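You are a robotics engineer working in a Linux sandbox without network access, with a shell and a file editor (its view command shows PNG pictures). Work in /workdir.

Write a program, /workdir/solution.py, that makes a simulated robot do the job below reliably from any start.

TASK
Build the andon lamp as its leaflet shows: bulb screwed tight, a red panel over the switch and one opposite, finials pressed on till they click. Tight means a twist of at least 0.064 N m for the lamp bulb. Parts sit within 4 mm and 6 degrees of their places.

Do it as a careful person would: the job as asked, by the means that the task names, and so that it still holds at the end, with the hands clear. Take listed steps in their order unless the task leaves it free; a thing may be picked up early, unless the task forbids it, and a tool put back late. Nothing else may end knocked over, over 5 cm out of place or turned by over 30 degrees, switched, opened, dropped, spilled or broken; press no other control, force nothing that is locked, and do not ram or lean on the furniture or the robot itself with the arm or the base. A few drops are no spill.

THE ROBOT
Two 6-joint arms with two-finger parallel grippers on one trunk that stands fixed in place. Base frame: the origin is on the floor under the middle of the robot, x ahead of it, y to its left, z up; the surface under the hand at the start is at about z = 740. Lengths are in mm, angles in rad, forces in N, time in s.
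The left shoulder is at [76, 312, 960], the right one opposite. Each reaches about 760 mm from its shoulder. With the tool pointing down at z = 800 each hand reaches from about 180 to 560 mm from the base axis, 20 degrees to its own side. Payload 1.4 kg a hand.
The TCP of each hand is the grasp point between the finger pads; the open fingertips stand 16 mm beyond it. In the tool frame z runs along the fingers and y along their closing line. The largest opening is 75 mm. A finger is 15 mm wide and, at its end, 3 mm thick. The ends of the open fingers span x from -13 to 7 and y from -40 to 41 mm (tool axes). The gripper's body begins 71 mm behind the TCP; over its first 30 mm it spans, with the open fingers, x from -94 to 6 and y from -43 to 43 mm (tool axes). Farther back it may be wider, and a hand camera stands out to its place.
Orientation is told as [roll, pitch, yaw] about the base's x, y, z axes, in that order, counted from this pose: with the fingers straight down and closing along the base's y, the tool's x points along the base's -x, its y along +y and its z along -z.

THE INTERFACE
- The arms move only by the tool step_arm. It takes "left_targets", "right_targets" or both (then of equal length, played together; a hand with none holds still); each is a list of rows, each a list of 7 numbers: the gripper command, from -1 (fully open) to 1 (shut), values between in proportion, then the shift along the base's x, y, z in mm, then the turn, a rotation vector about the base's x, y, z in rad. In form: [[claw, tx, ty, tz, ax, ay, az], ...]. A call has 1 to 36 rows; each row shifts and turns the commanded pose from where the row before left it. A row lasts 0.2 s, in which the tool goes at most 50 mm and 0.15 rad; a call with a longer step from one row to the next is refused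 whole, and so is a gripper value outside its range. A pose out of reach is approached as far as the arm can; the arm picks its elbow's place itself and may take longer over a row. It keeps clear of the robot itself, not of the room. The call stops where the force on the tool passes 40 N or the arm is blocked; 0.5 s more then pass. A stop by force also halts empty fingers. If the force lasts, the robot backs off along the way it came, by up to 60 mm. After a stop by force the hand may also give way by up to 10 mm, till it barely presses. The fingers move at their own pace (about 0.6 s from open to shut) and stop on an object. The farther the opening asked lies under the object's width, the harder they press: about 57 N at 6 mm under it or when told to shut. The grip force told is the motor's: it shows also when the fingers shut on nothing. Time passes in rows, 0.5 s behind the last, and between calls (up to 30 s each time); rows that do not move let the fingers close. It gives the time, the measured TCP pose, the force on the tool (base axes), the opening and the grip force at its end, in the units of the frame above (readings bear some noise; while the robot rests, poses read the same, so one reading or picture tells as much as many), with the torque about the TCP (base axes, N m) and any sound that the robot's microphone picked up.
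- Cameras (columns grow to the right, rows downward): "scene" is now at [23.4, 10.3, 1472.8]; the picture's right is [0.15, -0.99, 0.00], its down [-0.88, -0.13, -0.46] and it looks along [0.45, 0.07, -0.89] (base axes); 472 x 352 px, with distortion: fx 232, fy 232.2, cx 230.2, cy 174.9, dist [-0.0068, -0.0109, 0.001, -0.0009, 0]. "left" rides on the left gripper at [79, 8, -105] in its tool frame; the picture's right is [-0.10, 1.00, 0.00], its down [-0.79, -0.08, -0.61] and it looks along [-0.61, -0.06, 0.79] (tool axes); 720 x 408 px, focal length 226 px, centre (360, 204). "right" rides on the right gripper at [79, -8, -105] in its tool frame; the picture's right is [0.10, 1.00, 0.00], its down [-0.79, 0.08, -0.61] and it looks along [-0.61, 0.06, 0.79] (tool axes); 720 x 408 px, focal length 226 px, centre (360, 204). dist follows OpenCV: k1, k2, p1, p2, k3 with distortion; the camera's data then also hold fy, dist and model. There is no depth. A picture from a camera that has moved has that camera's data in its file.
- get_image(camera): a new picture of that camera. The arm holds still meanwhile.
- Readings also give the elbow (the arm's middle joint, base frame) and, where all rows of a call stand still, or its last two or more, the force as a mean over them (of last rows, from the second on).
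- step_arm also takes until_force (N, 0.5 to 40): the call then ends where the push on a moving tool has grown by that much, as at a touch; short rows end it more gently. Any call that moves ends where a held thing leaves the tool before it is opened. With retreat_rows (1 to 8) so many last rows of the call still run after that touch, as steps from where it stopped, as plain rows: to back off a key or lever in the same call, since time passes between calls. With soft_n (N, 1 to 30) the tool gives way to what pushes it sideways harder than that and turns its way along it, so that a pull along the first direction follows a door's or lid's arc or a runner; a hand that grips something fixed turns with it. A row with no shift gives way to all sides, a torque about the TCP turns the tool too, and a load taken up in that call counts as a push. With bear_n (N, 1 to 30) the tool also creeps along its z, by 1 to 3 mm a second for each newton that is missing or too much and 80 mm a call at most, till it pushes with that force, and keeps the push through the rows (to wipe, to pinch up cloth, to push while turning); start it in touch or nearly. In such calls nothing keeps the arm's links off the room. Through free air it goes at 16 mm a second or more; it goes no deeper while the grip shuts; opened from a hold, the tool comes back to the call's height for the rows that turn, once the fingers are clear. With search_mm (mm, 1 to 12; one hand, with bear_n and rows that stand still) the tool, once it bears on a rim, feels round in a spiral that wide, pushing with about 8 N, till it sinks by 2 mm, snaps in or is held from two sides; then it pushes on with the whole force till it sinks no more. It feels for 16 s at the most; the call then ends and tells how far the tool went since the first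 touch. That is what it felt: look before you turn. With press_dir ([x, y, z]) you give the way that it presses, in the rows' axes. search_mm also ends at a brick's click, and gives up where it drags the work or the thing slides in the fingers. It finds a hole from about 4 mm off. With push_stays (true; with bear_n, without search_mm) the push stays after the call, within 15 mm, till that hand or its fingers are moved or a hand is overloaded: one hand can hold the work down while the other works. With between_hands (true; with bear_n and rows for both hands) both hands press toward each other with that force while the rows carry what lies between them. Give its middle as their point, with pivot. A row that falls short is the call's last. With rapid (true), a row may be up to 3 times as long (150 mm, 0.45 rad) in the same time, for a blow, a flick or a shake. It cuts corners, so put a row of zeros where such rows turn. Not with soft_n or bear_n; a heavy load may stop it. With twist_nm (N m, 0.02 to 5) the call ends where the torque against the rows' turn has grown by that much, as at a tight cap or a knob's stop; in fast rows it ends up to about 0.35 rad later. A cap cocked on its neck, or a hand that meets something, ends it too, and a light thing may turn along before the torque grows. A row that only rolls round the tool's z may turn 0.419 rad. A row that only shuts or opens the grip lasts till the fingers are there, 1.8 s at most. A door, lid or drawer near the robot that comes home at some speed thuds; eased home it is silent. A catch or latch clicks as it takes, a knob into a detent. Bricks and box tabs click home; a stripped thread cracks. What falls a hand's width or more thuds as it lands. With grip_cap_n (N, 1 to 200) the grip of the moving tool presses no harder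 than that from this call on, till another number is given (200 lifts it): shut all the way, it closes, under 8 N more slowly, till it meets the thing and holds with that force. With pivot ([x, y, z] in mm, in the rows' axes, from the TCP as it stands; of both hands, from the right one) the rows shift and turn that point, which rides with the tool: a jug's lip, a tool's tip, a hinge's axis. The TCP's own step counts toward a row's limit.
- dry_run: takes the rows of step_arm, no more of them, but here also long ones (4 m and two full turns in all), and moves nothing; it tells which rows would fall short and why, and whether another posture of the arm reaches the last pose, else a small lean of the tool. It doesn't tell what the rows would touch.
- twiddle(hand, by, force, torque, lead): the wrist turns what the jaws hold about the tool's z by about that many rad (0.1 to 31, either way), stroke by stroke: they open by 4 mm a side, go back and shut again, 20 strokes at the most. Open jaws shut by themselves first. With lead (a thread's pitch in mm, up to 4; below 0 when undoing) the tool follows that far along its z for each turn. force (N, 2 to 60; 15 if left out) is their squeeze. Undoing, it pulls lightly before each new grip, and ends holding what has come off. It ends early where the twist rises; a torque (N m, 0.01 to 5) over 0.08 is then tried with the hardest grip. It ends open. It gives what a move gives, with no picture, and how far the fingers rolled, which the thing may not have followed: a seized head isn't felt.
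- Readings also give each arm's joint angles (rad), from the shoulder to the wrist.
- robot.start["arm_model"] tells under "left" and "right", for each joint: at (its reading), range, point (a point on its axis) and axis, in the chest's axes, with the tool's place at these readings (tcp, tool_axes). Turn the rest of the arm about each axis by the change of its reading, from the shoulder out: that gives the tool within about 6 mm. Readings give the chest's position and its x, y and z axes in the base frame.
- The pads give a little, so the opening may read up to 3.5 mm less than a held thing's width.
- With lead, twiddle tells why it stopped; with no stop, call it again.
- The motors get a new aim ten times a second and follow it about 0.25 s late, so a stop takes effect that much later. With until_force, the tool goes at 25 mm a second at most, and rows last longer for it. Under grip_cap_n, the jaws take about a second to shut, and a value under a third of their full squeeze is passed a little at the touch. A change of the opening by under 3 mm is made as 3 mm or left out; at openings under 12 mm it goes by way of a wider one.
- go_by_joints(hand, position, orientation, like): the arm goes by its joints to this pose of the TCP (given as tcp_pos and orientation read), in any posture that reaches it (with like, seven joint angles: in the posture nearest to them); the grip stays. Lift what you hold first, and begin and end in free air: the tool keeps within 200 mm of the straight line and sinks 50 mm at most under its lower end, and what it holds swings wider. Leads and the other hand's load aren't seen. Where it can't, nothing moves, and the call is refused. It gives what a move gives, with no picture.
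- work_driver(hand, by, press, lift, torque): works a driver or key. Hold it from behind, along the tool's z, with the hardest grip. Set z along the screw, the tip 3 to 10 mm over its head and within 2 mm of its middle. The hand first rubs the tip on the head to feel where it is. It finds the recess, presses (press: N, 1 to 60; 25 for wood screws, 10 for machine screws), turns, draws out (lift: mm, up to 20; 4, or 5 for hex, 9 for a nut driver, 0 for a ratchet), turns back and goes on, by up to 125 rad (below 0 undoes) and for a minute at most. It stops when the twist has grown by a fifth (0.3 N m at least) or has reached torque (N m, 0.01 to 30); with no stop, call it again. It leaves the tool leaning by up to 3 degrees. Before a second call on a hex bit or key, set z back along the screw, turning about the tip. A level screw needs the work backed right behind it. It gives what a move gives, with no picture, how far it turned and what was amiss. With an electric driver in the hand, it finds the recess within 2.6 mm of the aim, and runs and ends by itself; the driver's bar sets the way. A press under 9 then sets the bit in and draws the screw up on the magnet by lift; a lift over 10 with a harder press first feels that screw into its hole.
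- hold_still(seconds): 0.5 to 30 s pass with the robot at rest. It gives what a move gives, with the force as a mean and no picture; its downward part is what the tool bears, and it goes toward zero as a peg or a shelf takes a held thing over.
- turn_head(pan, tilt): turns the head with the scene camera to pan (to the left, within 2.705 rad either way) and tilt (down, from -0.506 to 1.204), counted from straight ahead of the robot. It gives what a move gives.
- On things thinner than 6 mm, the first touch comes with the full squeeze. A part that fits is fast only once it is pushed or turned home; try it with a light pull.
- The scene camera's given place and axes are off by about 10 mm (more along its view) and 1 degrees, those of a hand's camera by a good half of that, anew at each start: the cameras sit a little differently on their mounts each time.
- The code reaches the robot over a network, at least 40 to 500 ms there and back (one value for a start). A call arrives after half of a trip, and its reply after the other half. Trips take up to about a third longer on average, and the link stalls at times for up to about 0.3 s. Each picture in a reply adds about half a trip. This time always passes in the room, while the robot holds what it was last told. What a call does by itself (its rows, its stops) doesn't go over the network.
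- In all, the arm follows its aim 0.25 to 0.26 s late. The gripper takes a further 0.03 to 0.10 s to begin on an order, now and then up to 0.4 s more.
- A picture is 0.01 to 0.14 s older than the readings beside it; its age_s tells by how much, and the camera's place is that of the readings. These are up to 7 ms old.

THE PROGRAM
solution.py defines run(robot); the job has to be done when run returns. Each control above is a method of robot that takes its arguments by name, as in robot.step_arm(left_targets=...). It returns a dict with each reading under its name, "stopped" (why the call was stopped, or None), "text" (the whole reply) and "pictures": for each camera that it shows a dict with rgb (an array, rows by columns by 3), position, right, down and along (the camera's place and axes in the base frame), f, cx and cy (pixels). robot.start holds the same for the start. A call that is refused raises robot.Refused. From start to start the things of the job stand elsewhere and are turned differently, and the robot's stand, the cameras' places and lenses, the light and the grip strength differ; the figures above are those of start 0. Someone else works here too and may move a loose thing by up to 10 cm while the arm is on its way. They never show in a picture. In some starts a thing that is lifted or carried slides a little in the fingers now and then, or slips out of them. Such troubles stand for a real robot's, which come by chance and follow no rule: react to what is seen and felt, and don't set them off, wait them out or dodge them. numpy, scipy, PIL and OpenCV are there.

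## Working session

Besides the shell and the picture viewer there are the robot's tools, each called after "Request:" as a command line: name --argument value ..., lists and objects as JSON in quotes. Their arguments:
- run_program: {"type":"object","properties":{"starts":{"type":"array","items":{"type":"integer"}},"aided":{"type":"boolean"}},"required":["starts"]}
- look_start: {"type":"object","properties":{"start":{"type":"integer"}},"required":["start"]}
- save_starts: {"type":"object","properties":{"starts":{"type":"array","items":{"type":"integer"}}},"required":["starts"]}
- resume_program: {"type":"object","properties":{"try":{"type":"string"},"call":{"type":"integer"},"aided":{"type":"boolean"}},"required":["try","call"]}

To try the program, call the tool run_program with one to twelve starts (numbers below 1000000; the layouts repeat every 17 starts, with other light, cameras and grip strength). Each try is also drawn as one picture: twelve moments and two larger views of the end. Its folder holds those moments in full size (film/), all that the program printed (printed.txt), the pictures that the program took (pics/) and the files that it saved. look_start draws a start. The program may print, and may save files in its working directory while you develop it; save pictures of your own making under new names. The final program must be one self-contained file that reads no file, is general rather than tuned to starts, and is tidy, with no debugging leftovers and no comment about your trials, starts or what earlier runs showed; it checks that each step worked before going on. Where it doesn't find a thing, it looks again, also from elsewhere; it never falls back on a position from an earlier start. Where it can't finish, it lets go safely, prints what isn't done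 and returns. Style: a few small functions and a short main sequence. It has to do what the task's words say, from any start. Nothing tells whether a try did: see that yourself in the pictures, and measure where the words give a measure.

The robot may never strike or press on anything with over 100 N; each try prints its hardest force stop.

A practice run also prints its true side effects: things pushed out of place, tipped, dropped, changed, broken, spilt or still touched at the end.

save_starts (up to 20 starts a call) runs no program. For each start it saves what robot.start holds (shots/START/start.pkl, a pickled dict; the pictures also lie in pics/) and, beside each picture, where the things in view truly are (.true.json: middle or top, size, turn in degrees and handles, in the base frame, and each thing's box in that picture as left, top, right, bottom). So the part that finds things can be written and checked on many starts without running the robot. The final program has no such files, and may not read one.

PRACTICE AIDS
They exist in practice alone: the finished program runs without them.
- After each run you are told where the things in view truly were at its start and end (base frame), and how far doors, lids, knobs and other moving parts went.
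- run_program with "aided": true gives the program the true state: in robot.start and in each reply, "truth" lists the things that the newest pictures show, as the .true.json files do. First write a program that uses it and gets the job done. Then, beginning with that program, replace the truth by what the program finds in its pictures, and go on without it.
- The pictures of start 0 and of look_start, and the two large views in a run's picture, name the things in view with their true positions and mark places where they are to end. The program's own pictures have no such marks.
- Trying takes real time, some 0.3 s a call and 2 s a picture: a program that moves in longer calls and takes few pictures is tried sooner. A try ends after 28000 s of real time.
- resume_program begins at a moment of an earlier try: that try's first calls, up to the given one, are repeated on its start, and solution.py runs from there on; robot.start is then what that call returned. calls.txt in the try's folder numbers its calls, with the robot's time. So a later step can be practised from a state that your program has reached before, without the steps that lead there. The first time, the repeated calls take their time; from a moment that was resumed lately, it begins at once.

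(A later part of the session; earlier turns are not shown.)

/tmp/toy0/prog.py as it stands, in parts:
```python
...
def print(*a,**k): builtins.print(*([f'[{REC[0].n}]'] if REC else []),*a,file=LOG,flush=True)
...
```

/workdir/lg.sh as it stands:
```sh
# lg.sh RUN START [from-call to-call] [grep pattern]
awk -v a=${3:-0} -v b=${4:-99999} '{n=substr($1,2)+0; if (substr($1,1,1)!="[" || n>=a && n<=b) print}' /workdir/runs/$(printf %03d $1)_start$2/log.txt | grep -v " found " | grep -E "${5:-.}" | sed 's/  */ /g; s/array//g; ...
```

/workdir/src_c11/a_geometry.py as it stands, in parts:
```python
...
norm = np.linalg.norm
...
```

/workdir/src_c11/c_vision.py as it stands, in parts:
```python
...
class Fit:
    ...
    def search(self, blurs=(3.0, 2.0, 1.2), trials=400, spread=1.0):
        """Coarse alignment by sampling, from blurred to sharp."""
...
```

```bash
cd /workdir && cat src/l_survey.py; cat t26.py; cat hooks.py
```

```text
# ---------------------------------------------------------------- searching the bench

KIT = {"battery": 1, "holder": 1, "bulb": 1, "plain rail": 2, "lipped rail": 2, "finial": 4,
       "post": 4, "red panel": 2, "cream panel": 2}


def missing(bench, kind):
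    return KIT[kind] - sum(thing.kind == kind for thing in bench.things)


def glance(bench, points, wish, distance, arms=None, liking=lambda eye: 1):
    """A picture from where a hand shows most of the points wished for, in a list that is empty if there is none."""
    arm, q = best_viewpoint(bench, arms or bench.arms, points, wish, distance, liking)
    if not arm:
        return []
    bench.travel(arm, q, shake=False)
    view = bench.look(arm)
    return [study(bench, view)] if view.placed else []


def close_view(bench, part, earlier):
    """A glance at a part from near by, and from another side than the earlier ones."""
    def liking(eye):
        sides = [norm(np.cross(unit(eye - middle), unit(view.pose[:3, 3] - middle))) for view in earlier]
        return min(sides + [0.75]) / norm(eye - middle)

    middle, points = part.pose[:3, 3], apply(part.pose, skin(part.shape, 6))
    points = points[RANDOM.choice(len(points), 40)]
    return glance(bench, points, np.ones(40), (150, 300), liking=liking)


def examine(bench, part):
    """Measures a part by close pictures from new sides till two fits agree; tells whether it is there."""
    views, part.doubted = [], False
    for least in (POSSIBLE, 0.2, 0.24, 0.24):
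        views += close_view(bench, part, views) or close_view(bench, part, views)
        if views:
            bench.things.remove(part)
            if part.rest is None:
                found = fitted(part.kind, part.pose, LYING_ASLANT / 2, views[-3:], bench.bodies())
            else:
                found = detect(bench, part.kind, views, floor_grid(bench, 4, part.pose[:3, 3], 35), part)
            print("  examined", part.kind, part.pose[:3, 3].round(), [(round(v.quality, 2), round(norm((v.pose - part.pose)[:3, 3]))) for v in views], found and (found.pose[:3, 3].round(), found.rest, getattr(found, "flat", 0), round(np.degrees(np.arccos(found.pose[2, 2].clip(-1, 1)))), round(found.share, 2), round(found.merit, 2), true(part.kind, found.pose[:3, 3])))  #dbg
            keep(bench, part, views, found)  #dbg
            bench.things.append(part)
            if not found or found.merit < least:
                return False
            change = gap(nearest_alike(part.kind, part.pose, found.pose), found.pose)
            part.pose, part.rest = found.pose, found.rest
            if len(views) > 1 and found.merit > LIKELY and norm(change[:3]) < 3 and norm(change[3:]) < 0.25:
                break
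    return True


def note_parts(bench, kind, views, places):
    """Adds the missing parts of a kind that the pictures show; gives the places that are still open."""
    doubts = 0
    while missing(bench, kind) and views and doubts < 2:
        part = detect(bench, kind, views, places)
        if not part or part.merit < POSSIBLE:
            break
        print("  found", kind, part.pose[:3, 3].round(), part.rest, round(part.merit, 2), true(kind, part.pose[:3, 3]))  #dbg
        bench.things.append(part)
        if not examine(bench, part):
            bench.things.remove(part)
            doubts, places = doubts + 1, places[norm(places - part.pose[:3, 3], axis=1) > 30]
    return places


def look_round(bench, kinds, centre, radius, batches, views=()):
    """Takes batches of pictures round a point from ever new places, till no part of these kinds is missing."""
    points, views = floor_grid(bench, 20, centre, radius), list(views)
    points = points[bench.obstacles().gaps(points) > 5]
    wish, places = np.ones(len(points)), dict.fromkeys(kinds, floor_grid(bench, 4, centre, radius))
    for shots in batches if len(points) else ():
        if any(missing(bench, kind) for kind in kinds):
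            for view in (view for _ in range(shots) for view in glance(bench, points, wish, (185, 380))):
                wish *= 1 - 0.97 * insight(view, view.pose, points, view.sees(bench.bodies()) + view.others)
                views.append(view)
            places = {kind: note_parts(bench, kind, views[-9:], places[kind]) for kind in kinds}
    return views


def catch_up(bench):
    """Examines the parts that are in doubt, and looks for those that went astray round where they were."""
    if bench.held():
        return
    for part in [thing for thing in bench.things if thing.doubted]:
        if not any(examine(bench, part) for _ in range(1 + (part.rest is None))):
            bench.lose(part, part.pose[:3, 3])
    while bench.astray:
        kind, place = bench.astray.pop()
        look_round(bench, [kind], place, 150, (2, 2, 2))


def calibrate(bench):
    """Parks the arms, and finds where their cameras sit."""
    start = bench.robot.start
    for arm in bench.arms:
        arm.claw, arm.lens = 0.6, View(start["pictures"][arm.name])
        arm.move([PARKED])
        calibrate_mount(arm, [arm.lens, arm.picture()], [start[arm.name + "_grip_width"], arm.width])
    return True


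def find_board(bench):
    """Finds the board and the leaflet with the head camera."""
    for pan, tilt in ((None, None), (0.1, 1.0), (-0.2, 0.9), (0.4, 0.9)):
        if pan is not None:
            bench.robot.turn_head(pan=pan, tilt=tilt)
        view = bench.head_view()
        if bench.find_board(view):
            bench.find_leaflet(view)
            bench.overview = study(bench, view)
            return True
    raise Setback("the board with the lamp base is not in sight")


def get_bearings(bench, arm):
    """Shows the board to a hand's camera from high up, for a first measure of the arm's errors."""
    corners = np.c_[70 * np.array(CORNERS), np.full(4, BASE_TOP + 1)]
    if not glance(bench, corners, np.ones(4), (330, 420), [arm]):
        raise Setback(f"the {arm.name} hand's camera does not find the board")
    return True


def redness(bench, panel, views):
    """How red the pictures show the faces of a panel."""
    points = apply(panel.pose, np.array(list(itertools.product(range(-35, 36, 7), (-2.1, 2.1), range(-48, 49, 8)))))
    red, total = 0, 1e-6
    for view in views:
        shown = insight(view, view.pose, points, view.sees(bench.bodies()) + view.others)
        red, total = red + shown @ probe(view, points[None])[0][0, :, 0], total + shown.sum()
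    return red / total


def survey(bench):
    """Looks for all loose parts, and tells the red panels from the cream ones."""
    views = look_round(bench, KIT, 0 * X, 700, (6, 3, 3), [bench.overview])
    panels = sorted((t for t in bench.things if "panel" in t.kind), key=lambda panel: -redness(bench, panel, views))
    print("  panels", [(p.kind[0], round(redness(bench, p, views), 2)) for p in panels])  #dbg
    for panel, kind in zip(panels, 2 * ["red panel"] + 2 * ["cream panel"]):
        panel.kind, panel.shape = kind, SHAPES[kind]
    return True
"""planner-only run of the whole job, with the real flow"""
import builtins,t16
from t16 import *
G=fake.__globals__['Bench'].__init__.__globals__
def tl(T,h): return round(np.degrees(np.arccos(-(T@h['tool'])[2,2].clip(-1,1))))
def carry(b,m,seat=None):
    global o
    if m.cost==np.inf: o+=' --'; raise Setback('none')
    p=m.part; sk=m.hold['width']>m.hold['narrow']
    if m.cost>7 or m.rest is not None: o+=f" {p.kind[:3]}{'>%d'%m.rest if m.rest is not None else ':'}{m.arm.name[0]}{m.cost:.0f}({tl(p.pose,m.hold)},{tl(m.goal,m.hold)}{' sk'*int(sk)})"
    if m.rest is not None: p.pose=m.ends; p.rest=m.rest
    else: p.pose=seat.pose; p.seated=True; p.rest=None; seat.part=p; seat.fast=True
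def slide_base(b,goal):
    global o
    m=best_move(b,b.base,first_holds(b,b.base),goal[None],0); o+=f' base{goal[0,3]:.0f}:{m.cost:.0f}'; b.base.pose=goal
G.update(carry=carry,slide_base=slide_base,print=lambda *a:0,catch_up=lambda b:0)
for s in map(int,sys.argv[1:]):
    b=fake(s); b.robot.Refused=KeyError; o=''; t0=time.time()
    if not persist(b,'',9,make_room): o+=' ROOM!'
    o+=' |'
    for seat in b.seats:
        if any(t.kind==seat.kind and not t.seated for t in b.things):
            if not persist(b,'',4,fill,seat): o+=f' {seat.kind.upper()}!'; b.things.remove([t for t in b.things if t.kind==seat.kind and not t.seated][0])
    print(s,lay.base(s)[:2],'%.0fs'%(time.time()-t0),o,flush=True)
import sys,os,time; sys.path.insert(0,'/workdir')
import rec
np.set_printoptions(precision=1,suppress=True,linewidth=200)
def said(reply):
    return ' | '.join(l for l in reply['text'].split('\n') if not l.startswith(('time','left','right','chest','head pan','truth')))[:260]
def checkpoint(bench,steps):
    bench.left=len(steps)
    if not steps or len(steps)>21: return
    what=f"{steps[0][3].kind} {steps[0][3].local[:2, 3]}" if len(steps)<20 else steps[0][0]
    n=bench.robot.n; print(f'== {what} call {n} t={max(a.reply["time"] for a in bench.arms):.0f} cpu={time.process_time():.0f}',flush=True)
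    rec.dump((bench,bench.seats),f'state{n}.pkl',globals())
    if len(steps)<=STOP: raise SystemExit
STOP=-1
def keep(bench,part,views,found):
    import copy
    b=copy.copy(bench); b.overview=None; b.arms=[]; b.seats=[]; V=[copy.copy(v) for v in views]
    for v in V: v.tint=None; v.rgb=cv2.imencode('.png',v.rgb)[1]
    rec.dump((b,part,V,found,found and true(part.kind,found.pose[:3,3])),f'exam{bench.robot.n}.pkl',globals())
def report(bench):
    print('== end',f't={max(a.reply["time"] for a in bench.arms):.0f} cpu={time.process_time():.0f}',sum(bool(s.part) for s in bench.seats))
    builtins.print('filled',sum(bool(s.part and s.fast) for s in bench.seats),'of 19')
def resume(bench):
    import glob
    now=bench.robot.start['time']
    if now<1: return bench
    C=[]
    for f in glob.glob(f'/workdir/runs/*_start{START}/state*.pkl'):
        d,n=f[:-4].split('/state')
        if os.path.exists(d+'/calls.txt') and d!=os.getcwd():
            t=[float(l.split()[1]) for l in open(d+'/calls.txt') if l.split()[0]==n]
            if t: C.append((round(abs(t[0]-now),0),-int(d.split('/')[-1][:3]),f,int(n)))
    _,_,f,n=min(C); bench.robot.n=n; print('resumed',f,min(C)[0])
    b,old=rec.restore(f,globals(),bench.robot); b.seats=lamp_seats(b.base)
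    for k,v in bench.__dict__.items(): b.__dict__.setdefault(k,v)
    for a,new in zip(b.arms,bench.arms):
        for k,v in new.__dict__.items(): a.__dict__.setdefault(k,v)
    for t in b.things:
        for k,v in bench.base.__dict__.items(): t.__dict__.setdefault(k,v)
    for s,o in zip(b.seats,old): s.part,s.fast=o.part,getattr(o,"fast",s.fast)
    return b
import builtins,traceback
LOG=open('log.txt','w')
def print(*a,**k): builtins.print(*([f'[{REC[0].n}]'] if REC else []),*a,file=LOG,flush=True)
REC=[]
def mm(g): return g*[1,1,1,1e3,1e3,1e3]
START=int(os.getcwd().split('start')[-1]) if 'start' in os.getcwd() else 0
NAMES={'battery pack':'battery','bulb holder':'holder','lamp bulb':'bulb','brass finial':'finial','plain rail':'plain rail','lipped rail':'lipped rail','lamp post':'post','red lamp panel':'red panel','cream lamp panel':'cream panel'}
def true(kind,p):
    """true place less p, yaw, tilt"""
    r=REC[0]
    if not r.truth: return ''
    if not hasattr(true,'base'):
        import lay; d=os.getcwd(); os.chdir('/workdir'); true.base=lay.base(START%17); os.chdir(d)
    c=[(np.array(t['centre'])-true.base-p,t['yaw'],t['tilt']) for t in r.truth if NAMES.get(t['name'])==kind]
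    return min(c,key=lambda c:norm(c[0])) if c else ''
```

```bash
cd /workdir && cat > t84.py <<'EOF'
import re,glob,sys,numpy as np
rows=[]
for f in sorted(glob.glob('runs/02[59]_start*/log.txt')):
    kind='';last=None
    for l in open(f):
        if '] == ' in l: kind=l.split('== ')[1].split(' [')[0]
        if ' work ' in l: last=l
        m=re.search(r'check ([\d.]+) ([\d.]+) (\d+) \[(.*?)\] ([\d.]+) (\d+) \[(.*?)\] ?(.*)',l)
        if m:
            off=np.array(m[7].split(),float); h,a=float(m[2]),float(m[5])
            if (np.linalg.norm(off[:3])>3.5 or np.linalg.norm(off[3:])>100) and a>h-0.02 and a>0.35:
                print(f[5:17],l.split()[0],kind,'home',h,m[3],'amiss',a,m[6],off.round(0),m[8][:40], 'rel z',last and last.split('[')[2].split()[2])
EOF
python t84.py; echo; for s in 103; do W=170 ./lg.sh 29 $s 470 540 'work|check|==|setback|move' | head -60; done
```

```text
025_start80/ [269] holder home 0.35 502 amiss 0.64 533 [ 1. -2.  3. 10. 25. -8.] (array([ 0.2,  0.8, -0.2]), -85.0, 0) rel z None
025_start80/ [292] bulb home 0.38 398 amiss 0.5 394 [ -1.   1.   4. -25. -26.  -3.] (array([0.2, 0.3, 0.3]), 166.0, 0) rel z None
025_start80/ [543] cream panel home 0.57 485 amiss 0.79 418 [ 2.  2. 11. 53. 34.  2.] (array([-0. ,  0.3,  0.2]), 5.0, 0) rel z None
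025_start80/ [805] finial home 0.55 112 amiss 0.58 104 [ -0.  -1.   0. 101.   4.  -6.] (array([109.3,   9.2,   0.4]), 30.0, 0) rel z None
025_start81/ [130] holder home 0.57 445 amiss 0.81 461 [ -2.  -2.   3.  11. -13.   2.] (array([-0.3, -0.2, -0.2]), 90.0, 0) rel z None
025_start81/ [187] bulb home 0.57 356 amiss 0.59 406 [  0.  -0.   4.  56. -84.  -0.] (array([0.8, 0.9, 0.3]), -161.0, 0) rel z None
025_start81/ [475] red panel home 0.04 31 amiss 0.59 214 [  13.    3.  -13. -277.    9.  -28.] (array([ 71.7,  13.3, -84.8]), -179.0, 9 rel z None
025_start81/ [558] red panel home 0.67 375 amiss 0.69 432 [ 2.  1. 12.  4. -1. -3.] (array([ 0.5, -0.2,  0.2]), -90.0, 0) rel z None
025_start82/ [343] red panel home 0.66 424 amiss 0.68 446 [  1.  -0.   5. -11.  -6.  -1.] (array([ 1.3, -0.4,  0.2]), -90.0, 0) rel z None
025_start82/ [368] red panel home 0.66 621 amiss 0.72 653 [  2.  -0.   4.  45. -51.  11.] (array([ 0.2, -1.4,  0.2]), -90.0, 0) rel z None
025_start82/ [416] cream panel home 0.67 484 amiss 0.86 541 [-6. -1.  7. 13. 21.  8.] (array([ 0.2, -0.4,  0.2]), 0.0, 0) rel z None
025_start82/ [418] cream panel home 0.68 589 amiss 0.79 697 [ -5.  -1.   7.  14. -24.  -4.] (array([ 0. , -0.3,  0.2]), 0.0, 0) rel z None
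025_start82/ [435] plain rail home 0.66 320 amiss 0.79 319 [ 3.  0. -2. -8. -9. -3.] (array([2.3, 0.8, 0. ]), 180.0, 0) rel z None
025_start83/ [589] finial home 0.37 81 amiss 0.61 95 [ 0.  4.  1. 19. -7.  6.] (array([110.6, 111. ,   0.4]), 160.0, 0) rel z None
025_start84/ [498] red panel home 0.27 273 amiss 0.72 336 [-0.  1. 29.  2. 20. 19.] (array([ 0.8, -0.6, 22.2]), -88.0, 2) rel z None
025_start84/ [500] red panel home 0.24 715 amiss 0.55 691 [   8.   -0.   23.  -42. -118.    7.] (array([ 0.7, -0.3, 22.2]), -88.0, 2) rel z None
025_start84/ [502] red panel home 0.2 883 amiss 0.61 937 [  4.   0.  23. -32. -73.  21.] (array([ 0.7, -0.3, 22.2]), -88.0, 2) rel z None
025_start85/ [296] post home 0.62 362 amiss 0.65 352 [-2.  0.  3. -2. -4.  6.] (array([ 0.2, -0.3,  0.3]), -90.0, 0) rel z None
025_start85/ [387] cream panel home 0.84 255 amiss 0.88 490 [ 3.  0. 10.  3. 46. -6.] (array([1.3, 0.6, 0.2]), 0.0, 0) rel z None
025_start85/ [543] finial home 0.36 127 amiss 0.51 95 [ -2.  -1.  -5.  15. -52.   8.] (array([-1.8,  0.9,  1.4]), -70.0, 0) rel z None
025_start86/ [211] holder home 0.52 435 amiss 0.75 496 [ -1.   0.   3. -22. -13.   4.] (array([-0.4, -0.6, -0.2]), 177.0, 0) rel z None
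025_start86/ [494] red panel home 0.59 175 amiss 0.64 186 [ 0. -1. 21. 15. -6.  9.] (array([0.5, 1.1, 0.2]), -93.0, 0) rel z None
025_start90/ [489] cream panel home 0.8 216 amiss 0.85 227 [  -0.   -5.    5. -172.    6.    2.] (array([ 0.7, -0.2,  0.2]), 0.0, 0) rel z None
025_start90/ [591] finial home 0.36 122 amiss 0.53 83 [  1.   2.  -6.   4. -21.   5.] (array([-276.6,  -66. , -195.6]), -128.0 rel z None
025_start91/ [428] red panel home 0.54 78 amiss 0.7 87 [  3.  -1.   5. 120. -32. -22.] (array([ 1.1, -0.8,  0.2]), -90.0, 0) rel z None
025_start91/ [587] finial home 0.44 122 amiss 0.5 92 [  0.   2.  -7. -17. -44.   1.] (array([-135.7, -434.7, -184.6]), -154.0 rel z None
025_start93/ [458] cream panel home 0.5 111 amiss 0.64 86 [  1.   0.   4.  -4. 125. -24.] (array([2.2, 0. , 0.2]), -1.0, 0) rel z None
025_start93/ [669] finial home 0.52 277 amiss 0.62 286 [   1.    2.    1.   14. -106.   -2.] (array([111. , 108.8,   0.4]), -54.0, 0) rel z None
025_start94/ [176] holder home 0.56 434 amiss 0.79 440 [-2. -2.  2.  8. -6.  2.] (array([-0. , -1.4, -0.2]), -88.0, 0) rel z None
025_start94/ [426] red panel home 0.64 219 amiss 0.69 264 [-3. -2.  2. 27. 52. -0.] (array([-0.1, -0.5,  0.2]), -88.0, 0) rel z None
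025_start94/ [479] cream panel home 0.35 87 amiss 0.64 67 [  1.   3.   6.  21. 160. -49.] (array([2.5, 0.7, 0.2]), 2.0, 0) rel z None
025_start94/ [481] cream panel home 0.6 487 amiss 0.75 543 [  0.   2.  10.  -3.  52. -10.] (array([2.1, 0.7, 0.2]), 2.0, 0) rel z None
025_start96/ [109] holder home 0.54 429 amiss 0.76 440 [ -2.  -2.   4.   9. -11.   6.] (array([-0.3,  0.1, -0.2]), -90.0, 0) rel z None
025_start96/ [325] red panel home 0.0 0 amiss 0.53 47 [ -1.   1.  22. -11.   2.  22.] (array([ 0.4,  2.3, 20.2]), -88.0, 1) rel z None
025_start96/ [327] red panel home 0.5 285 amiss 0.73 378 [-0.  1. 20. -1.  7.  7.] (array([ 0.5,  2.2, 20.2]), -88.0, 1) rel z None
025_start96/ [329] red panel home 0.28 747 amiss 0.66 833 [-0.  2. 20.  2. -7.  5.] (array([ 0.1,  2. , 20.2]), -88.0, 1) rel z None
025_start96/ [549] finial home 0.59 146 amiss 0.58 116 [  1.   4.  -1. -17.  14.   0.] (array([ -0.6, 110.4,   0.4]), 31.0, 0) rel z None
029_start100 [380] cream panel home 0.84 302 amiss 0.91 308 [ -2.  -4.  -0. -59.   1.   1.] (array([ 1.4, -1. ,  0.2]), 0.0, 0) rel z -0.5
029_start102 [324] red panel home 0.66 453 amiss 0.84 385 [ 2. -1. -3. -1. -8.  1.] (array([ 0.1, -0. ,  0.2]), -90.0, 0) rel z -0.6
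029_start102 [350] red panel home 0.57 498 amiss 0.61 513 [-1.  0.  3. 64.  8. 10.] (array([-0.2, -1.2,  0.2]), -90.0, 0) rel z 0.3
029_start102 [373] cream panel home 0.79 411 amiss 0.88 386 [ 1. -0.  4.  1. 25. -7.] (array([ 1.9, -0.1,  0.2]), 0.0, 0) rel z -0.
029_start102 [399] cream panel home 0.71 312 amiss 0.74 416 [  -2.   -6.    2. -131.  -17.   14.] (array([-0.9,  0.3,  0.2]), 0.0, 0) rel z -0.
029_start103 [355] post home 0.64 375 amiss 0.66 374 [-2.  0.  3. -1. -5.  2.] (array([-0. , -0.2,  0.3]), -94.0, 0) rel z 0.
029_start103 [432] cream panel home 0.49 404 amiss 0.75 451 [  6.  -0.  29. -34.  86. -40.] (array([ 3.2, -0.8, 22.2]), -5.0, 1) rel z 19.8
029_start103 [434] cream panel home 0.52 421 amiss 0.64 577 [  8.   3.  25.  33. -49.   3.] (array([ 3. , -0.8, 22.2]), -5.0, 1) rel z 19.8
029_start103 [470] cream panel home 0.86 244 amiss 0.86 342 [   1.   -8.    2. -179.   26.   -5.] (array([ 1.8, -0.2,  0.2]), -4.0, 0) rel z -1.5
029_start104 [510] cream panel home 0.22 67 amiss 0.48 64 [  1.   0.   4.  -8.  51. -26.] (array([ 0.8, -0.3,  0.2]), 2.0, 0) rel z -0.4
029_start105 [355] red panel home 0.63 475 amiss 0.72 492 [  1.  -0.   9.  -9.  -3. -15.] (array([-0.5, -1.7,  0.2]), -87.0, 0) rel z -0.2
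029_start105 [380] red panel home 0.63 777 amiss 0.8 861 [ 1. -2.  7. 24.  2. -4.] (array([ 0.1, -1.1,  0.2]), -87.0, 0) rel z -0.
029_start105 [406] cream panel home 0.23 111 amiss 0.41 129 [  4.   3.  11.  14. 304. -72.] (array([ 3.3, -1.1,  0.2]), 3.0, 0) rel z 0.2
029_start105 [408] cream panel home 0.65 426 amiss 0.66 446 [ 4.  0.  2. -8. 15. -8.] (array([ 2.9, -1.1,  0.2]), 3.0, 0) rel z 0.2
029_start105 [481] lipped rail home 0.6 315 amiss 0.71 310 [ 1.  3.  2. -3. 28.  7.] (array([ 0.9, -1. ,  0.5]), 94.0, 0) rel z 0.1
029_start105 [578] finial home 0.54 130 amiss 0.78 139 [  0.   0.   1. 123. -38.   2.] (array([109. ,   5.3,   0.4]), -52.0, 0) rel z -8.
029_start106 [375] red panel home 0.72 175 amiss 0.82 106 [ -0.  -2.  20. -28.  -9.  -3.] (array([ 0.4, -0. ,  0.2]), 90.0, 0) rel z 17.8
029_start106 [400] red panel home 0.46 678 amiss 0.66 714 [-0. -0.  7. 33.  2. 10.] (array([ 0. , -0.6,  0.2]), -90.0, 0) rel z 0.1
029_start108 [248] bulb home 0.43 323 amiss 0.47 324 [  0.   1.   4. -24. -48.  -1.] (array([0.3, 0.4, 0.3]), 161.0, 0) rel z 1.4
029_start108 [446] red panel home 0.59 483 amiss 0.65 514 [-3.  1.  5. -7. -0. -8.] (array([0. , 0.8, 0.2]), -91.0, 0) rel z -0.5
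029_start108 [690] finial home 0.75 129 amiss 0.77 125 [  0.   1.  -0. 108.   1.   2.] (array([109.9,  -2.5,   0.4]), 142.0, 0) rel z -8.5
029_start97/ [443] red panel home 0.56 756 amiss 0.76 724 [ -0.  -2.   9.  14. -75.  15.] (array([-0.3, -1.4,  0.2]), -103.0, 0) rel z -0.1
029_start97/ [475] cream panel home 0.66 348 amiss 0.72 377 [ 1.  2.  7.  8. 34. -6.] (array([1.3, 0.8, 0.2]), -14.0, 0) rel z -2.
029_start97/ [549] plain rail home 0.64 244 amiss 0.78 190 [  3.  -2.  -1.   8. -18.  -3.] (array([ 1.7, -1.4,  0. ]), -14.0, 0) rel z 0.1
029_start97/ [589] lipped rail home 0.68 243 amiss 0.7 324 [  2.   0.   4.  50. -15. -11.] (array([ 0.8, -0.5,  0.5]), -103.0, 0) rel z -0.4
029_start97/ [621] finial home 0.48 118 amiss 0.51 95 [  2.   2.  -6.  37. -26.   1.] (array([-182.4, -190.7, -183.6]), 27.0,  rel z -8.3
029_start97/ [623] finial home 0.6 247 amiss 0.6 165 [  3.   3.  -5.  -6. -47.  -0.] (array([-182.1, -191.2, -183.6]), 27.0,  rel z -8.3
029_start98/ [468] red panel home 0.6 567 amiss 0.62 529 [ -0.   1.  -4. -28.  14.   2.] (array([-0.8, -0.6,  0.2]), -90.0, 0) rel z -0.3
029_start98/ [491] cream panel home 0.56 411 amiss 0.59 472 [-3.  1.  2. -0. 20.  0.] (array([0.6, 0.1, 0.2]), 0.0, 0) rel z 0.
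029_start98/ [516] cream panel home 0.68 324 amiss 0.81 332 [  0.  -1.   6. -15.  52.   3.] (array([0.4, 0.1, 0.2]), 0.0, 0) rel z -0.6
029_start98/ [667] finial home 0.41 129 amiss 0.5 102 [-0. -2. -3. 15.  6. -1.] (array([ 165.7, -244.1, -183.6]), -135.0 rel z -8.2
029_start99/ [331] red panel home 0.74 322 amiss 0.83 309 [ 0. -3.  5. 46. -5. -4.] (array([ 1. , -0.1,  0.2]), -90.0, 0) rel z -0.4
029_start99/ [425] plain rail home 0.58 357 amiss 0.75 346 [ 2.  0. -3.  1. -7. -0.] (array([1.5, 0.3, 0. ]), 180.0, 0) rel z -1.8

[470] check 0.37 0.86 244 [0 0.1 -0.3 -1.5 1.8 4.3] 0.86 342 [0.8 -7.9 1.5 -179.4 25.5 -5.4] (([1.8, -0.2, 0.2]), -4.0, 0)
[470] == plain rail [0 55] call 470 t=1647 cpu=418
[470] move plain rail left 1.8 [-101.3 270.7 5.1] to [-9.6 55.7 166] None [20 20] 18.0
[482] work [1.9 -0.4 -3.6 -7.6 -24.4 -0.7] [-0 -0 -1] [-4 1.8 1.7] [-6 -25 -3] 
[484] setback: the plain rail does not go in
[484] move plain rail left 3.7 [-2 0.1 14.9] to [-10.4 55.3 166] None [180 20] 17.0
[488] work [1.1 -0.3 -0 -18.5 -23.8 -6.6] [-0 -0 -1] [2.4 -1.5 6.4] [8 35 0] 
[490] setback: the plain rail does not go in
[490] move plain rail left 6.7 [-2 0.1 14.9] to [-10.7 55.1 166] None [180 19] 17.0
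[496] work [1.9 -1.5 -4.2 -9.5 -24.5 -3.3] [-0 -0 -1] [0.7 -1.3 4.3] [1 -21 -2] 
[498] setback: the plain rail does not go in
[498] move plain rail left 2.7 [-2 0 14.8] to [-76.3 278.5 5.5] 0 [180 19] 17.0
[508] move plain rail left 1.8 [-74.1 277.6 5.3] to [-8.8 54.1 166] None [20 20] 18.0
[519] work [0.9 -0.5 -1.2 -13.7 -16.6 -2.4] [-0 -0 -1] [1.3 -0.5 4.6] [4 28 -1] 
[521] setback: the plain rail does not go in
[521] move plain rail left 3.9 [-0.3 0 14.3] to [-9.1 54 166] None [180 20] 17.0
[526] work [2.4 -1.1 -3.7 -8.3 -23.5 -0.9] [-0 -0 -1] [-1.9 0 2.6] [1 -20 0] 
[528] setback: the plain rail does not go in
[528] move plain rail left 6.7 [-0.5 -0 14.6] to [-11 54.4 166] None [180 20] 17.0
[533] work [2.1 -0.9 -4.9 -5 -32.5 3.9] [-0 -0 -1] [0.2 -0.5 5.8] [2 -26 3] 
[535] setback: the plain rail does not go in
[535] move plain rail left 2.7 [-0.3 0 14.2] to [-75.9 344.6 5.5] 0 [180 20] 17.0
```

```bash
cd /workdir && cat t72.py rec.py mk.py; W=170 ./lg.sh 29 103 410 436 | cut -c1-190
```

```text
# replay a run; keep the views with a held panel
import sys,os,glob,copy,pickle
sys.path.insert(0,'/workdir'); import rec
run,s=int(sys.argv[1]),int(sys.argv[2])
d=glob.glob(f'/workdir/runs/{run:03d}_start{s}')[0]
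os.makedirs(f'/tmp/rp{run}_start{s}',exist_ok=True); os.chdir(f'/tmp/rp{run}_start{s}')
G={'__name__':'prog'}; exec(open(d+'/prog.py').read(),G)
R=rec.Replay.__new__(rec.Replay); R.L=rec.calls(run,s); R.start=rec.unstrip(R.L[0][2]); R.n=0; R.upto=1e9; R.truth=R.start.get('truth')
G['REC'].append(R); G['keep']=lambda *a:None; G['checkpoint']=lambda *a:None
look=G['Bench'].look
def hooked(b,arm,free=(),view=None):
    v=look(b,arm,free,view)
    if arm.held and 'panel' in arm.held.kind:
        T=arm.tool@arm.held.pose
        first.setdefault(id(arm.held),arm.taken)
        c=copy.copy(b); c.overview=None; c.seats=[]; w=copy.copy(v); w.rgb=G['cv2'].imencode('.png',v.rgb)[1]
        rec.dump((c,arm.name,w,first[id(arm.held)],G['true'](arm.held.kind,0*G['Z'])),f'/workdir/held/{run}_{s}_{R.n}.pkl',G)
    return v
first={}
G['Bench'].look=hooked
try: G['_run'](R)
except rec.End: pass
print(s,R.n,len(R.L))
import pickle,glob,copy,time,traceback,numpy as np,cv2
def strip(r):
    r=dict(r)
    if r.get('pictures'): r['pictures']={c:{**p,'rgb':cv2.imencode('.png',p['rgb'],[cv2.IMWRITE_PNG_COMPRESSION,1])[1]} for c,p in r['pictures'].items()}
    return r
def unstrip(r):
    r=dict(r)
    if r.get('pictures'): r['pictures']={c:{**p,'rgb':cv2.imdecode(p['rgb'],1)} for c,p in r['pictures'].items()}
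    return r
class Rec:
    def __init__(s,robot):
        s.r=robot; s.start=robot.start; s.Refused=robot.Refused; s.f=open('calls.pkl','wb'); s.n=0; s.put('start',{},robot.start); s.truth=robot.start.get('truth')
    def put(s,name,k,r): pickle.dump((name,k,strip(r)),s.f); s.f.flush()
    def __getattr__(s,name):
        def call(**k):
            r=getattr(s.r,name)(**k); s.n+=1; s.put(name,k,r); s.truth=r.get('truth',s.truth); return r
        return call
def calls(run,start='*'):
    f=open(glob.glob(f'/workdir/runs/{int(run):03d}_start{start}/calls.pkl')[0],'rb'); L=[]
    try:
        while 1: L.append(pickle.load(f))
    except (EOFError,pickle.UnpicklingError): return L
class End(BaseException): pass
class Replay:
    class Refused(Exception): pass
    def __init__(s,run,upto=1e9): s.L=calls(run); s.start=unstrip(s.L[0][2]); s.n=0; s.upto=upto; s.truth=s.start.get('truth')
    def __getattr__(s,name):
        def call(**k):
            if s.n>=s.upto or s.n+1>=len(s.L): raise End()
            s.n+=1; nm,kk,r=s.L[s.n]; assert nm==name,(s.n,nm,name); s.truth=r.get('truth',s.truth); return unstrip(r)
        return call
def dump(obj,path,G):
    names={id(v):k for k,v in G.items() if isinstance(v,type) and v.__module__==G['Arm'].__module__ or isinstance(v,G['Shape'])}; names.update({id(v):'S:'+k for k,v in G['SHAPES'].items()})
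    class P(pickle.Pickler):
        def persistent_id(s,o): return "ROBOT" if isinstance(o,(Rec,Replay)) else names.get(id(o))
    with open(path,'wb') as f: P(f).dump((obj,G['RANDOM'].bit_generator.state))
def restore(path,G,robot):
    class U(pickle.Unpickler):
        def persistent_load(s,n): return robot if n=='ROBOT' else G['SHAPES'][n[2:]] if n[:2]=='S:' else G[n]
    obj,G['RANDOM'].bit_generator.state=U(open(path,'rb')).load(); return obj
"""mk.py -> final file; mk.py - -> with debugging; mk.py RUNDIR CALL -> for resume_program; mk.py exp.py"""
import glob,sys
s=''.join(open(f).read() for f in sorted(glob.glob('/workdir/src/[a-z]_*.py'))); a=sys.argv[1:]
if a:
    s+='\n'+open('/workdir/hooks.py').read()+(open(a[0]).read() if a[0].endswith('.py') else '')
    s+='''
_run=run
def run(robot):
    open('prog.py','w').write(open('/workdir/solution.py').read())
    REC.append(rec.Rec(robot))
    try: _run(REC[0])
    except SystemExit: pass
    except Exception: print(traceback.format_exc()); builtins.print('CRASH')
'''
else: s=''.join(l for l in s.splitlines(True) if '#dbg' not in l)
open('/workdir/solution.py','w').write(s); compile(s,'solution.py','exec'); print(s.count('\n'),'lines')
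[411] short [-0.5 0.8 1.8 -1.3 -0.7 2.5] [-1.1 0.8 0.7]
[412] at grasp [0.1 0.5 -2.3 0.8 -0.2 5.9] [-0.1 0.7 0.2] (([0.9, -0.1, 0]), -90.0, 0)
[413] shut 3.5 4.0 54.4 [0.2 0.4 -2.2 0.8 -0.1 3.9] [-0.1 -0.2 0]
[416] grasp False 0.75 0.76 378 [-0.5 -0.2 -0.3 -3.3 0 -4.4] [-0.4 -0.2 -0.5 -2.6 0.9 -4.6]
[416] over 0.72 (np.float64(0.7), 1124) [0.9 14.4 -1.2 2.7 3.4 1.9] lamp [-10.6 -0.5 -81.8] seat [0.1 0.1] [0.82, 0.0] (([1 , -0 , 0.5]), -5.0, 0)
[418] grasp False 0.72 0.73 355 [-0.4 -0.1 -0.3 -2 -0.2 -5.4] [-0.3 -0.1 -0.5 -0.8 0.8 -5.7]
[418] over 0.69 (np.float64(0.65), 917) [-0 0.1 -0.9 2.5 -2.9 1.9] lamp [-10.7 -0.4 -81.7] seat [-0 0] [0.77, 0.0] (([1.2, -0.3, 0.8]), -5.0, 0)
[420] near [-1.2 -1.7 1.3 -2.6 -4.4 0.6] [1.3 -0.1 -0]
[421] work [-3.4 4.2 -6.2 10.9 21.3 3.3] [-0 -0 -2] [1.1 -0.7 0] [1 1 4] 
[422] work [-3.3 3.1 -18.1 8.1 17.7 1.5] [-0 -0 -1] [-3.2 1.9 -3.3] [-4 -3 1] 
[423] work [-2.6 2.5 47.6 -1.9 8.9 0.2] [-0 -0 -0.5] [1.7 -1 1.2] [-1 7 0] 
[424] work [-2 2.4 36 -2.1 6.9 0.2] [-0 -0 -0.5] [1.2 -1 1.5] [5 8 -1] 
[425] work [-2.3 2.7 26.7 -2.3 4.9 0.1] [-0 -0 -2.5] [2.3 -2.6 5.5] [7 12 0] 
[426] work [-2.9 2.5 19.8 -6.7 2.4 -1.8] [-0 -0 -4.5] [-1.4 0.8 6.3] [3 6 1] 
[430] check 0.47 0.3 88 [-0 -0 -0 -0.1 -0.1 -2.5] 0.32 141 [2.6 2.6 18.7 -14.8 -156.5 -82.4] (([3.3, -1 , 22.2]), -5.0, 1)
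[432] check 0.48 0.49 404 [-0 -0 -0 0.5 -0.8 -10.8] 0.75 451 [6.1 -0.2 29.3 -34.2 86 -40.5] (([3.2, -0.8, 22.2]), -5.0, 1)
[434] check 0.33 0.52 421 [-0 -0.2 -0 4.4 -1.4 -11] 0.64 577 [8 3 25.2 32.9 -48.8 3.4] (([3 , -0.8, 22.2]), -5.0, 1)
[434] == cream panel [0 -55] call 434 t=1490 cpu=319
[434] move cream panel left 3.9 [53 170 62] to [-17.6 -53.2 97.8] None [50 50] 4.0
[436] seen 0.47 0.63 216 [1.3 0 -0 -0 3.5 6.3]
```

```bash
cd /workdir && W=200 ./lg.sh 29 97 95 175 | grep -v 'work\|near\|grasp\|shut' | cut -c1-230 | head -70; ls runs/029_start97/*.pkl | xargs -n1 basename | tr '\n' ' '; cat dbg.py | head -50
```

```text
[103] examined finial [-137 -166 9] [(np.float64(0.71), 151)] (([-136., -165., 9]), 0, True, 0, np.float64(0.92), np.float64(0.52), (([0.5, 0.3, -0.1]), 27.0, 0))
[105] examined finial [-136 -165 9] [(np.float64(0.71), 151), (np.float64(0.69), 196)] (([-135., -165., 9]), 0, True, 0, np.float64(0.92), np.float64(0.58), (([0.5, 0.2, -0.1]), 27.0, 0))
[110] short [0.5 -0.3 2.9 0.7 -1.7 -2.6] [-0.6 -0.2 -0.4]
[114] slid [-71.6 1.4 -1.3 -1.6 -86.5 42.9] [7.6 -0.7 0] 48.3
[115] slid [-104.2 -0.4 -1.6 -1.2 -71.7 36.6] [1.2 2.2 0] 48.3
[116] slid [-105.1 -0.4 -1.7 0.5 -51.3 31.2] [0.2 2.6 -0.9] 48.3
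[117] slid [-103.9 0.3 -0.4 4.8 -33 15.2] [1.6 0.3 -0.6] 48.3
[121] base [-103.2 0.4 15.2] [-100.5 1.3 20.7]
[124] short [0.5 -0.8 1.9 1.7 -2.9 -4.6] [-1.6 0.9 0.4]
[127] slid [8.1 1.7 1.3 8.7 15.2 -6.6] [-1.5 2.1 -0.4] 48.3
[128] slid [13 0.2 1.5 16.2 22.8 -13.5] [-4.3 3.7 -0.5] 48.3
[132] base [12.3 -1.2 -13.5] [-89.3 2.4 -1.1]
[132] setback: no hand finds a way to do it
[134] examined finial [136 26 -2] [(np.float64(0.53), 202)] (([137., 27., -3]), 1, True, 90, np.float64(0.76), np.float64(0.38), (([-272.8, -192.4, 12.1]), 27.0, 0))
[136] examined finial [137 27 -3] [(np.float64(0.53), 202), (np.float64(0.48), 212)] (([138., 27., -2]), 0, True, 0, np.float64(0.7), np.float64(0.42), (([-273.5, -192.3, 11]), 27.0, 0))
[138] examined finial [138 27 -2] [(np.float64(0.53), 201), (np.float64(0.48), 212), (np.float64(0.62), 222)] (([138., 27., -2]), 0, True, 0, np.float64(0.7), np.float64(0.42), (([-273.6, -192.3, 11])
[138] setback: no hand finds a way to do it
[140] examined finial [138 27 -2] [(np.float64(0.59), 198)] (([138., 28., -2]), 0, True, 0, np.float64(0.7), np.float64(0.39), (([-273.6, -192.5, 10.9]), 27.0, 0))
[143] examined finial [138 28 -2] [(np.float64(0.59), 198), (np.float64(0.77), 198)] (([138., 27., -2]), 0, True, 0, np.float64(0.73), np.float64(0.45), (([-273.7, -192.4, 10.9]), 27.0, 0))
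[143] setback: no hand finds a way to do it
[145] examined finial [138 27 -2] [(np.float64(0.66), 195)] (([138., 26., -3]), 1, True, 90, np.float64(0.61), np.float64(0.3), (([-273.5, -191.4, 12.2]), 27.0, 0))
[148] examined finial [138 26 -3] [(np.float64(0.66), 195), (np.float64(0.55), 188)] (([137., 27., -2]), 0, True, 0, np.float64(0.65), np.float64(0.36), (([-273.5, -192.2, 11]), 27.0, 0))
[151] examined finial [137 27 -2] [(np.float64(0.66), 195), (np.float64(0.55), 187), (np.float64(0.65), 200)] (([137., 27., -2]), 0, True, 0, np.float64(0.69), np.float64(0.4), (([-273.3, -192.4, 11])
[151] setback: no hand finds a way to do it
[153] examined finial [137 27 -2] [(np.float64(0.71), 212)] (([138., 27., -2]), 0, True, 0, np.float64(0.89), np.float64(0.47), (([-273.6, -192.2, 10.9]), 27.0, 0))
[156] examined finial [138 27 -2] [(np.float64(0.71), 212), (np.float64(0.59), 196)] (([138., 28., -2]), 0, True, 0, np.float64(0.77), np.float64(0.45), (([-273.5, -192.7, 10.9]), 27.0, 0))
[156] setback: no hand finds a way to do it
[158] examined finial [138 28 -2] [(np.float64(0.56), 200)] (([137., 28., -2]), 0, True, 0, np.float64(0.62), np.float64(0.34), (([-273.3, -192.7, 10.9]), 27.0, 0))
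[162] examined finial [137 28 -2] [(np.float64(0.56), 200), (np.float64(0.61), 169)] (([138., 27., -2]), 0, True, 0, np.float64(0.68), np.float64(0.38), (([-273.8, -192.4, 10.9]), 27.0, 0))
[168] short [1.7 -1 -0.1 -2.5 -5.5 -3] [0.1 -1.4 -0.8]
[171] slid [53.2 2 0.2 12.6 35.9 -20.3] [2.5 -0.5 1.8] 48.5
[172] slid [61.4 0.3 1.6 20.3 49.4 -29.2] [-3.9 2.1 0.2] 48.3
[173] slid [63.2 -2 1.1 19.4 50.5 -32.2] [-3 3 1.3] 48.5
calls.pkl exam103.pkl exam105.pkl exam134.pkl exam136.pkl exam138.pkl exam140.pkl exam143.pkl exam145.pkl exam148.pkl exam151.pkl exam153.pkl exam156.pkl exam158.pkl exam162.pkl exam26.pkl exam28.pkl exam30.pkl exam32.pkl exam35.pkl exam37.pkl exam40.pkl exam42.pkl exam44.pkl exam46.pkl exam48.pkl exam50.pkl exam52.pkl exam531.pkl exam533.pkl exam54.pkl exam56.pkl exam568.pkl exam572.pkl exam58.pkl exam60.pkl exam63.pkl exam65.pkl exam67.pkl exam69.pkl exam71.pkl exam717.pkl exam719.pkl exam73.pkl exam756.pkl exam758.pkl exam760.pkl exam762.pkl exam764.pkl exam766.pkl exam768.pkl exam770.pkl exam772.pkl exam774.pkl exam776.pkl exam778.pkl exam780.pkl exam782.pkl exam784.pkl exam786.pkl exam788.pkl exam790.pkl exam792.pkl exam794.pkl exam796.pkl exam798.pkl exam800.pkl exam802.pkl exam804.pkl exam806.pkl exam808.pkl exam810.pkl exam812.pkl exam814.pkl exam816.pkl exam818.pkl exam820.pkl exam822.pkl exam824.pkl exam826.pkl exam828.pkl exam830.pkl exam832.pkl exam834.pkl exam836.pkl exam87.pkl exam89.pkl state10.pkl state177.pkl state194.pkl state210.pkl state317.pkl state336.pkl state360.pkl state378.pkl state395.pkl state419.pkl state447.pkl state475.pkl state499.pkl state516.pkl state549.pkl state589.pkl state605.pkl state667.pkl state702.pkl state73.pkl state754.pkl from dat import *
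def rd(run,s): return glob.glob(f'/workdir/runs/{int(run):03d}_start{s}')[0]
def states(run,s): return sorted(int(f.split('state')[1][:-4]) for f in glob.glob(rd(run,s)+'/state*.pkl'))
def restore(run,s,n,C): return rec.restore(rd(run,s)+f'/state{n}.pkl',globals(),types.SimpleNamespace(start=rec.unstrip(C[0][2])))
def view_at(b,C,u):
    for a in b.arms: a.read([c[2] for c in C[:u] if 'left_tcp_pos' in c[2]][-1])
    cam=C[u][1]['camera']; return b.arms[cam=='right'],View(rec.unstrip(C[u][2])['pictures'][cam])
def survey_views(run,s):
    C=rec.calls(run,s); n=states(run,s)[0]; b,_=restore(run,s,n,C); b.found=b.loose(); b.things=[t for t in b.things if t not in b.found]; V=[]
    for u in range(6,n+1):
        if C[u][0]=='get_image' and C[u][1]['camera']!='scene':
            a,v=view_at(b,C,u); b.look(a,view=v); v.n=u
            if v.placed: V.append(study(b,v))
    return b,V
def pics(run,s,ns,cols=2,scale=1,box=None):
    C=rec.calls(run,s); ims=[]
    for n in ns:
        while C[n][0]!='get_image': n+=1
        im=list(rec.unstrip(C[n][2])['pictures'].values())[0]['rgb']; im=np.ascontiguousarray(im[::-1,::-1] if im.shape[1]>700 else im)
        ims.append(zoom(im,box or (0,0,9999,9999),scale,.8))
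    sheet(ims,cols,labels=ns)
def crop(v,p,r,s=200):
    c=apply(inv(v.pose),np.array(p,float)); uv=v.project(c); r=r*v.f/max(c[2],1)
    return cv2.warpAffine(v.rgb,np.array([[-2*r/s,0,uv[0]+r],[0,-2*r/s,uv[1]+r]]),(s,s),flags=cv2.INTER_CUBIC|cv2.WARP_INVERSE_MAP) if c[2]>20 and v.holds(uv) else None
```

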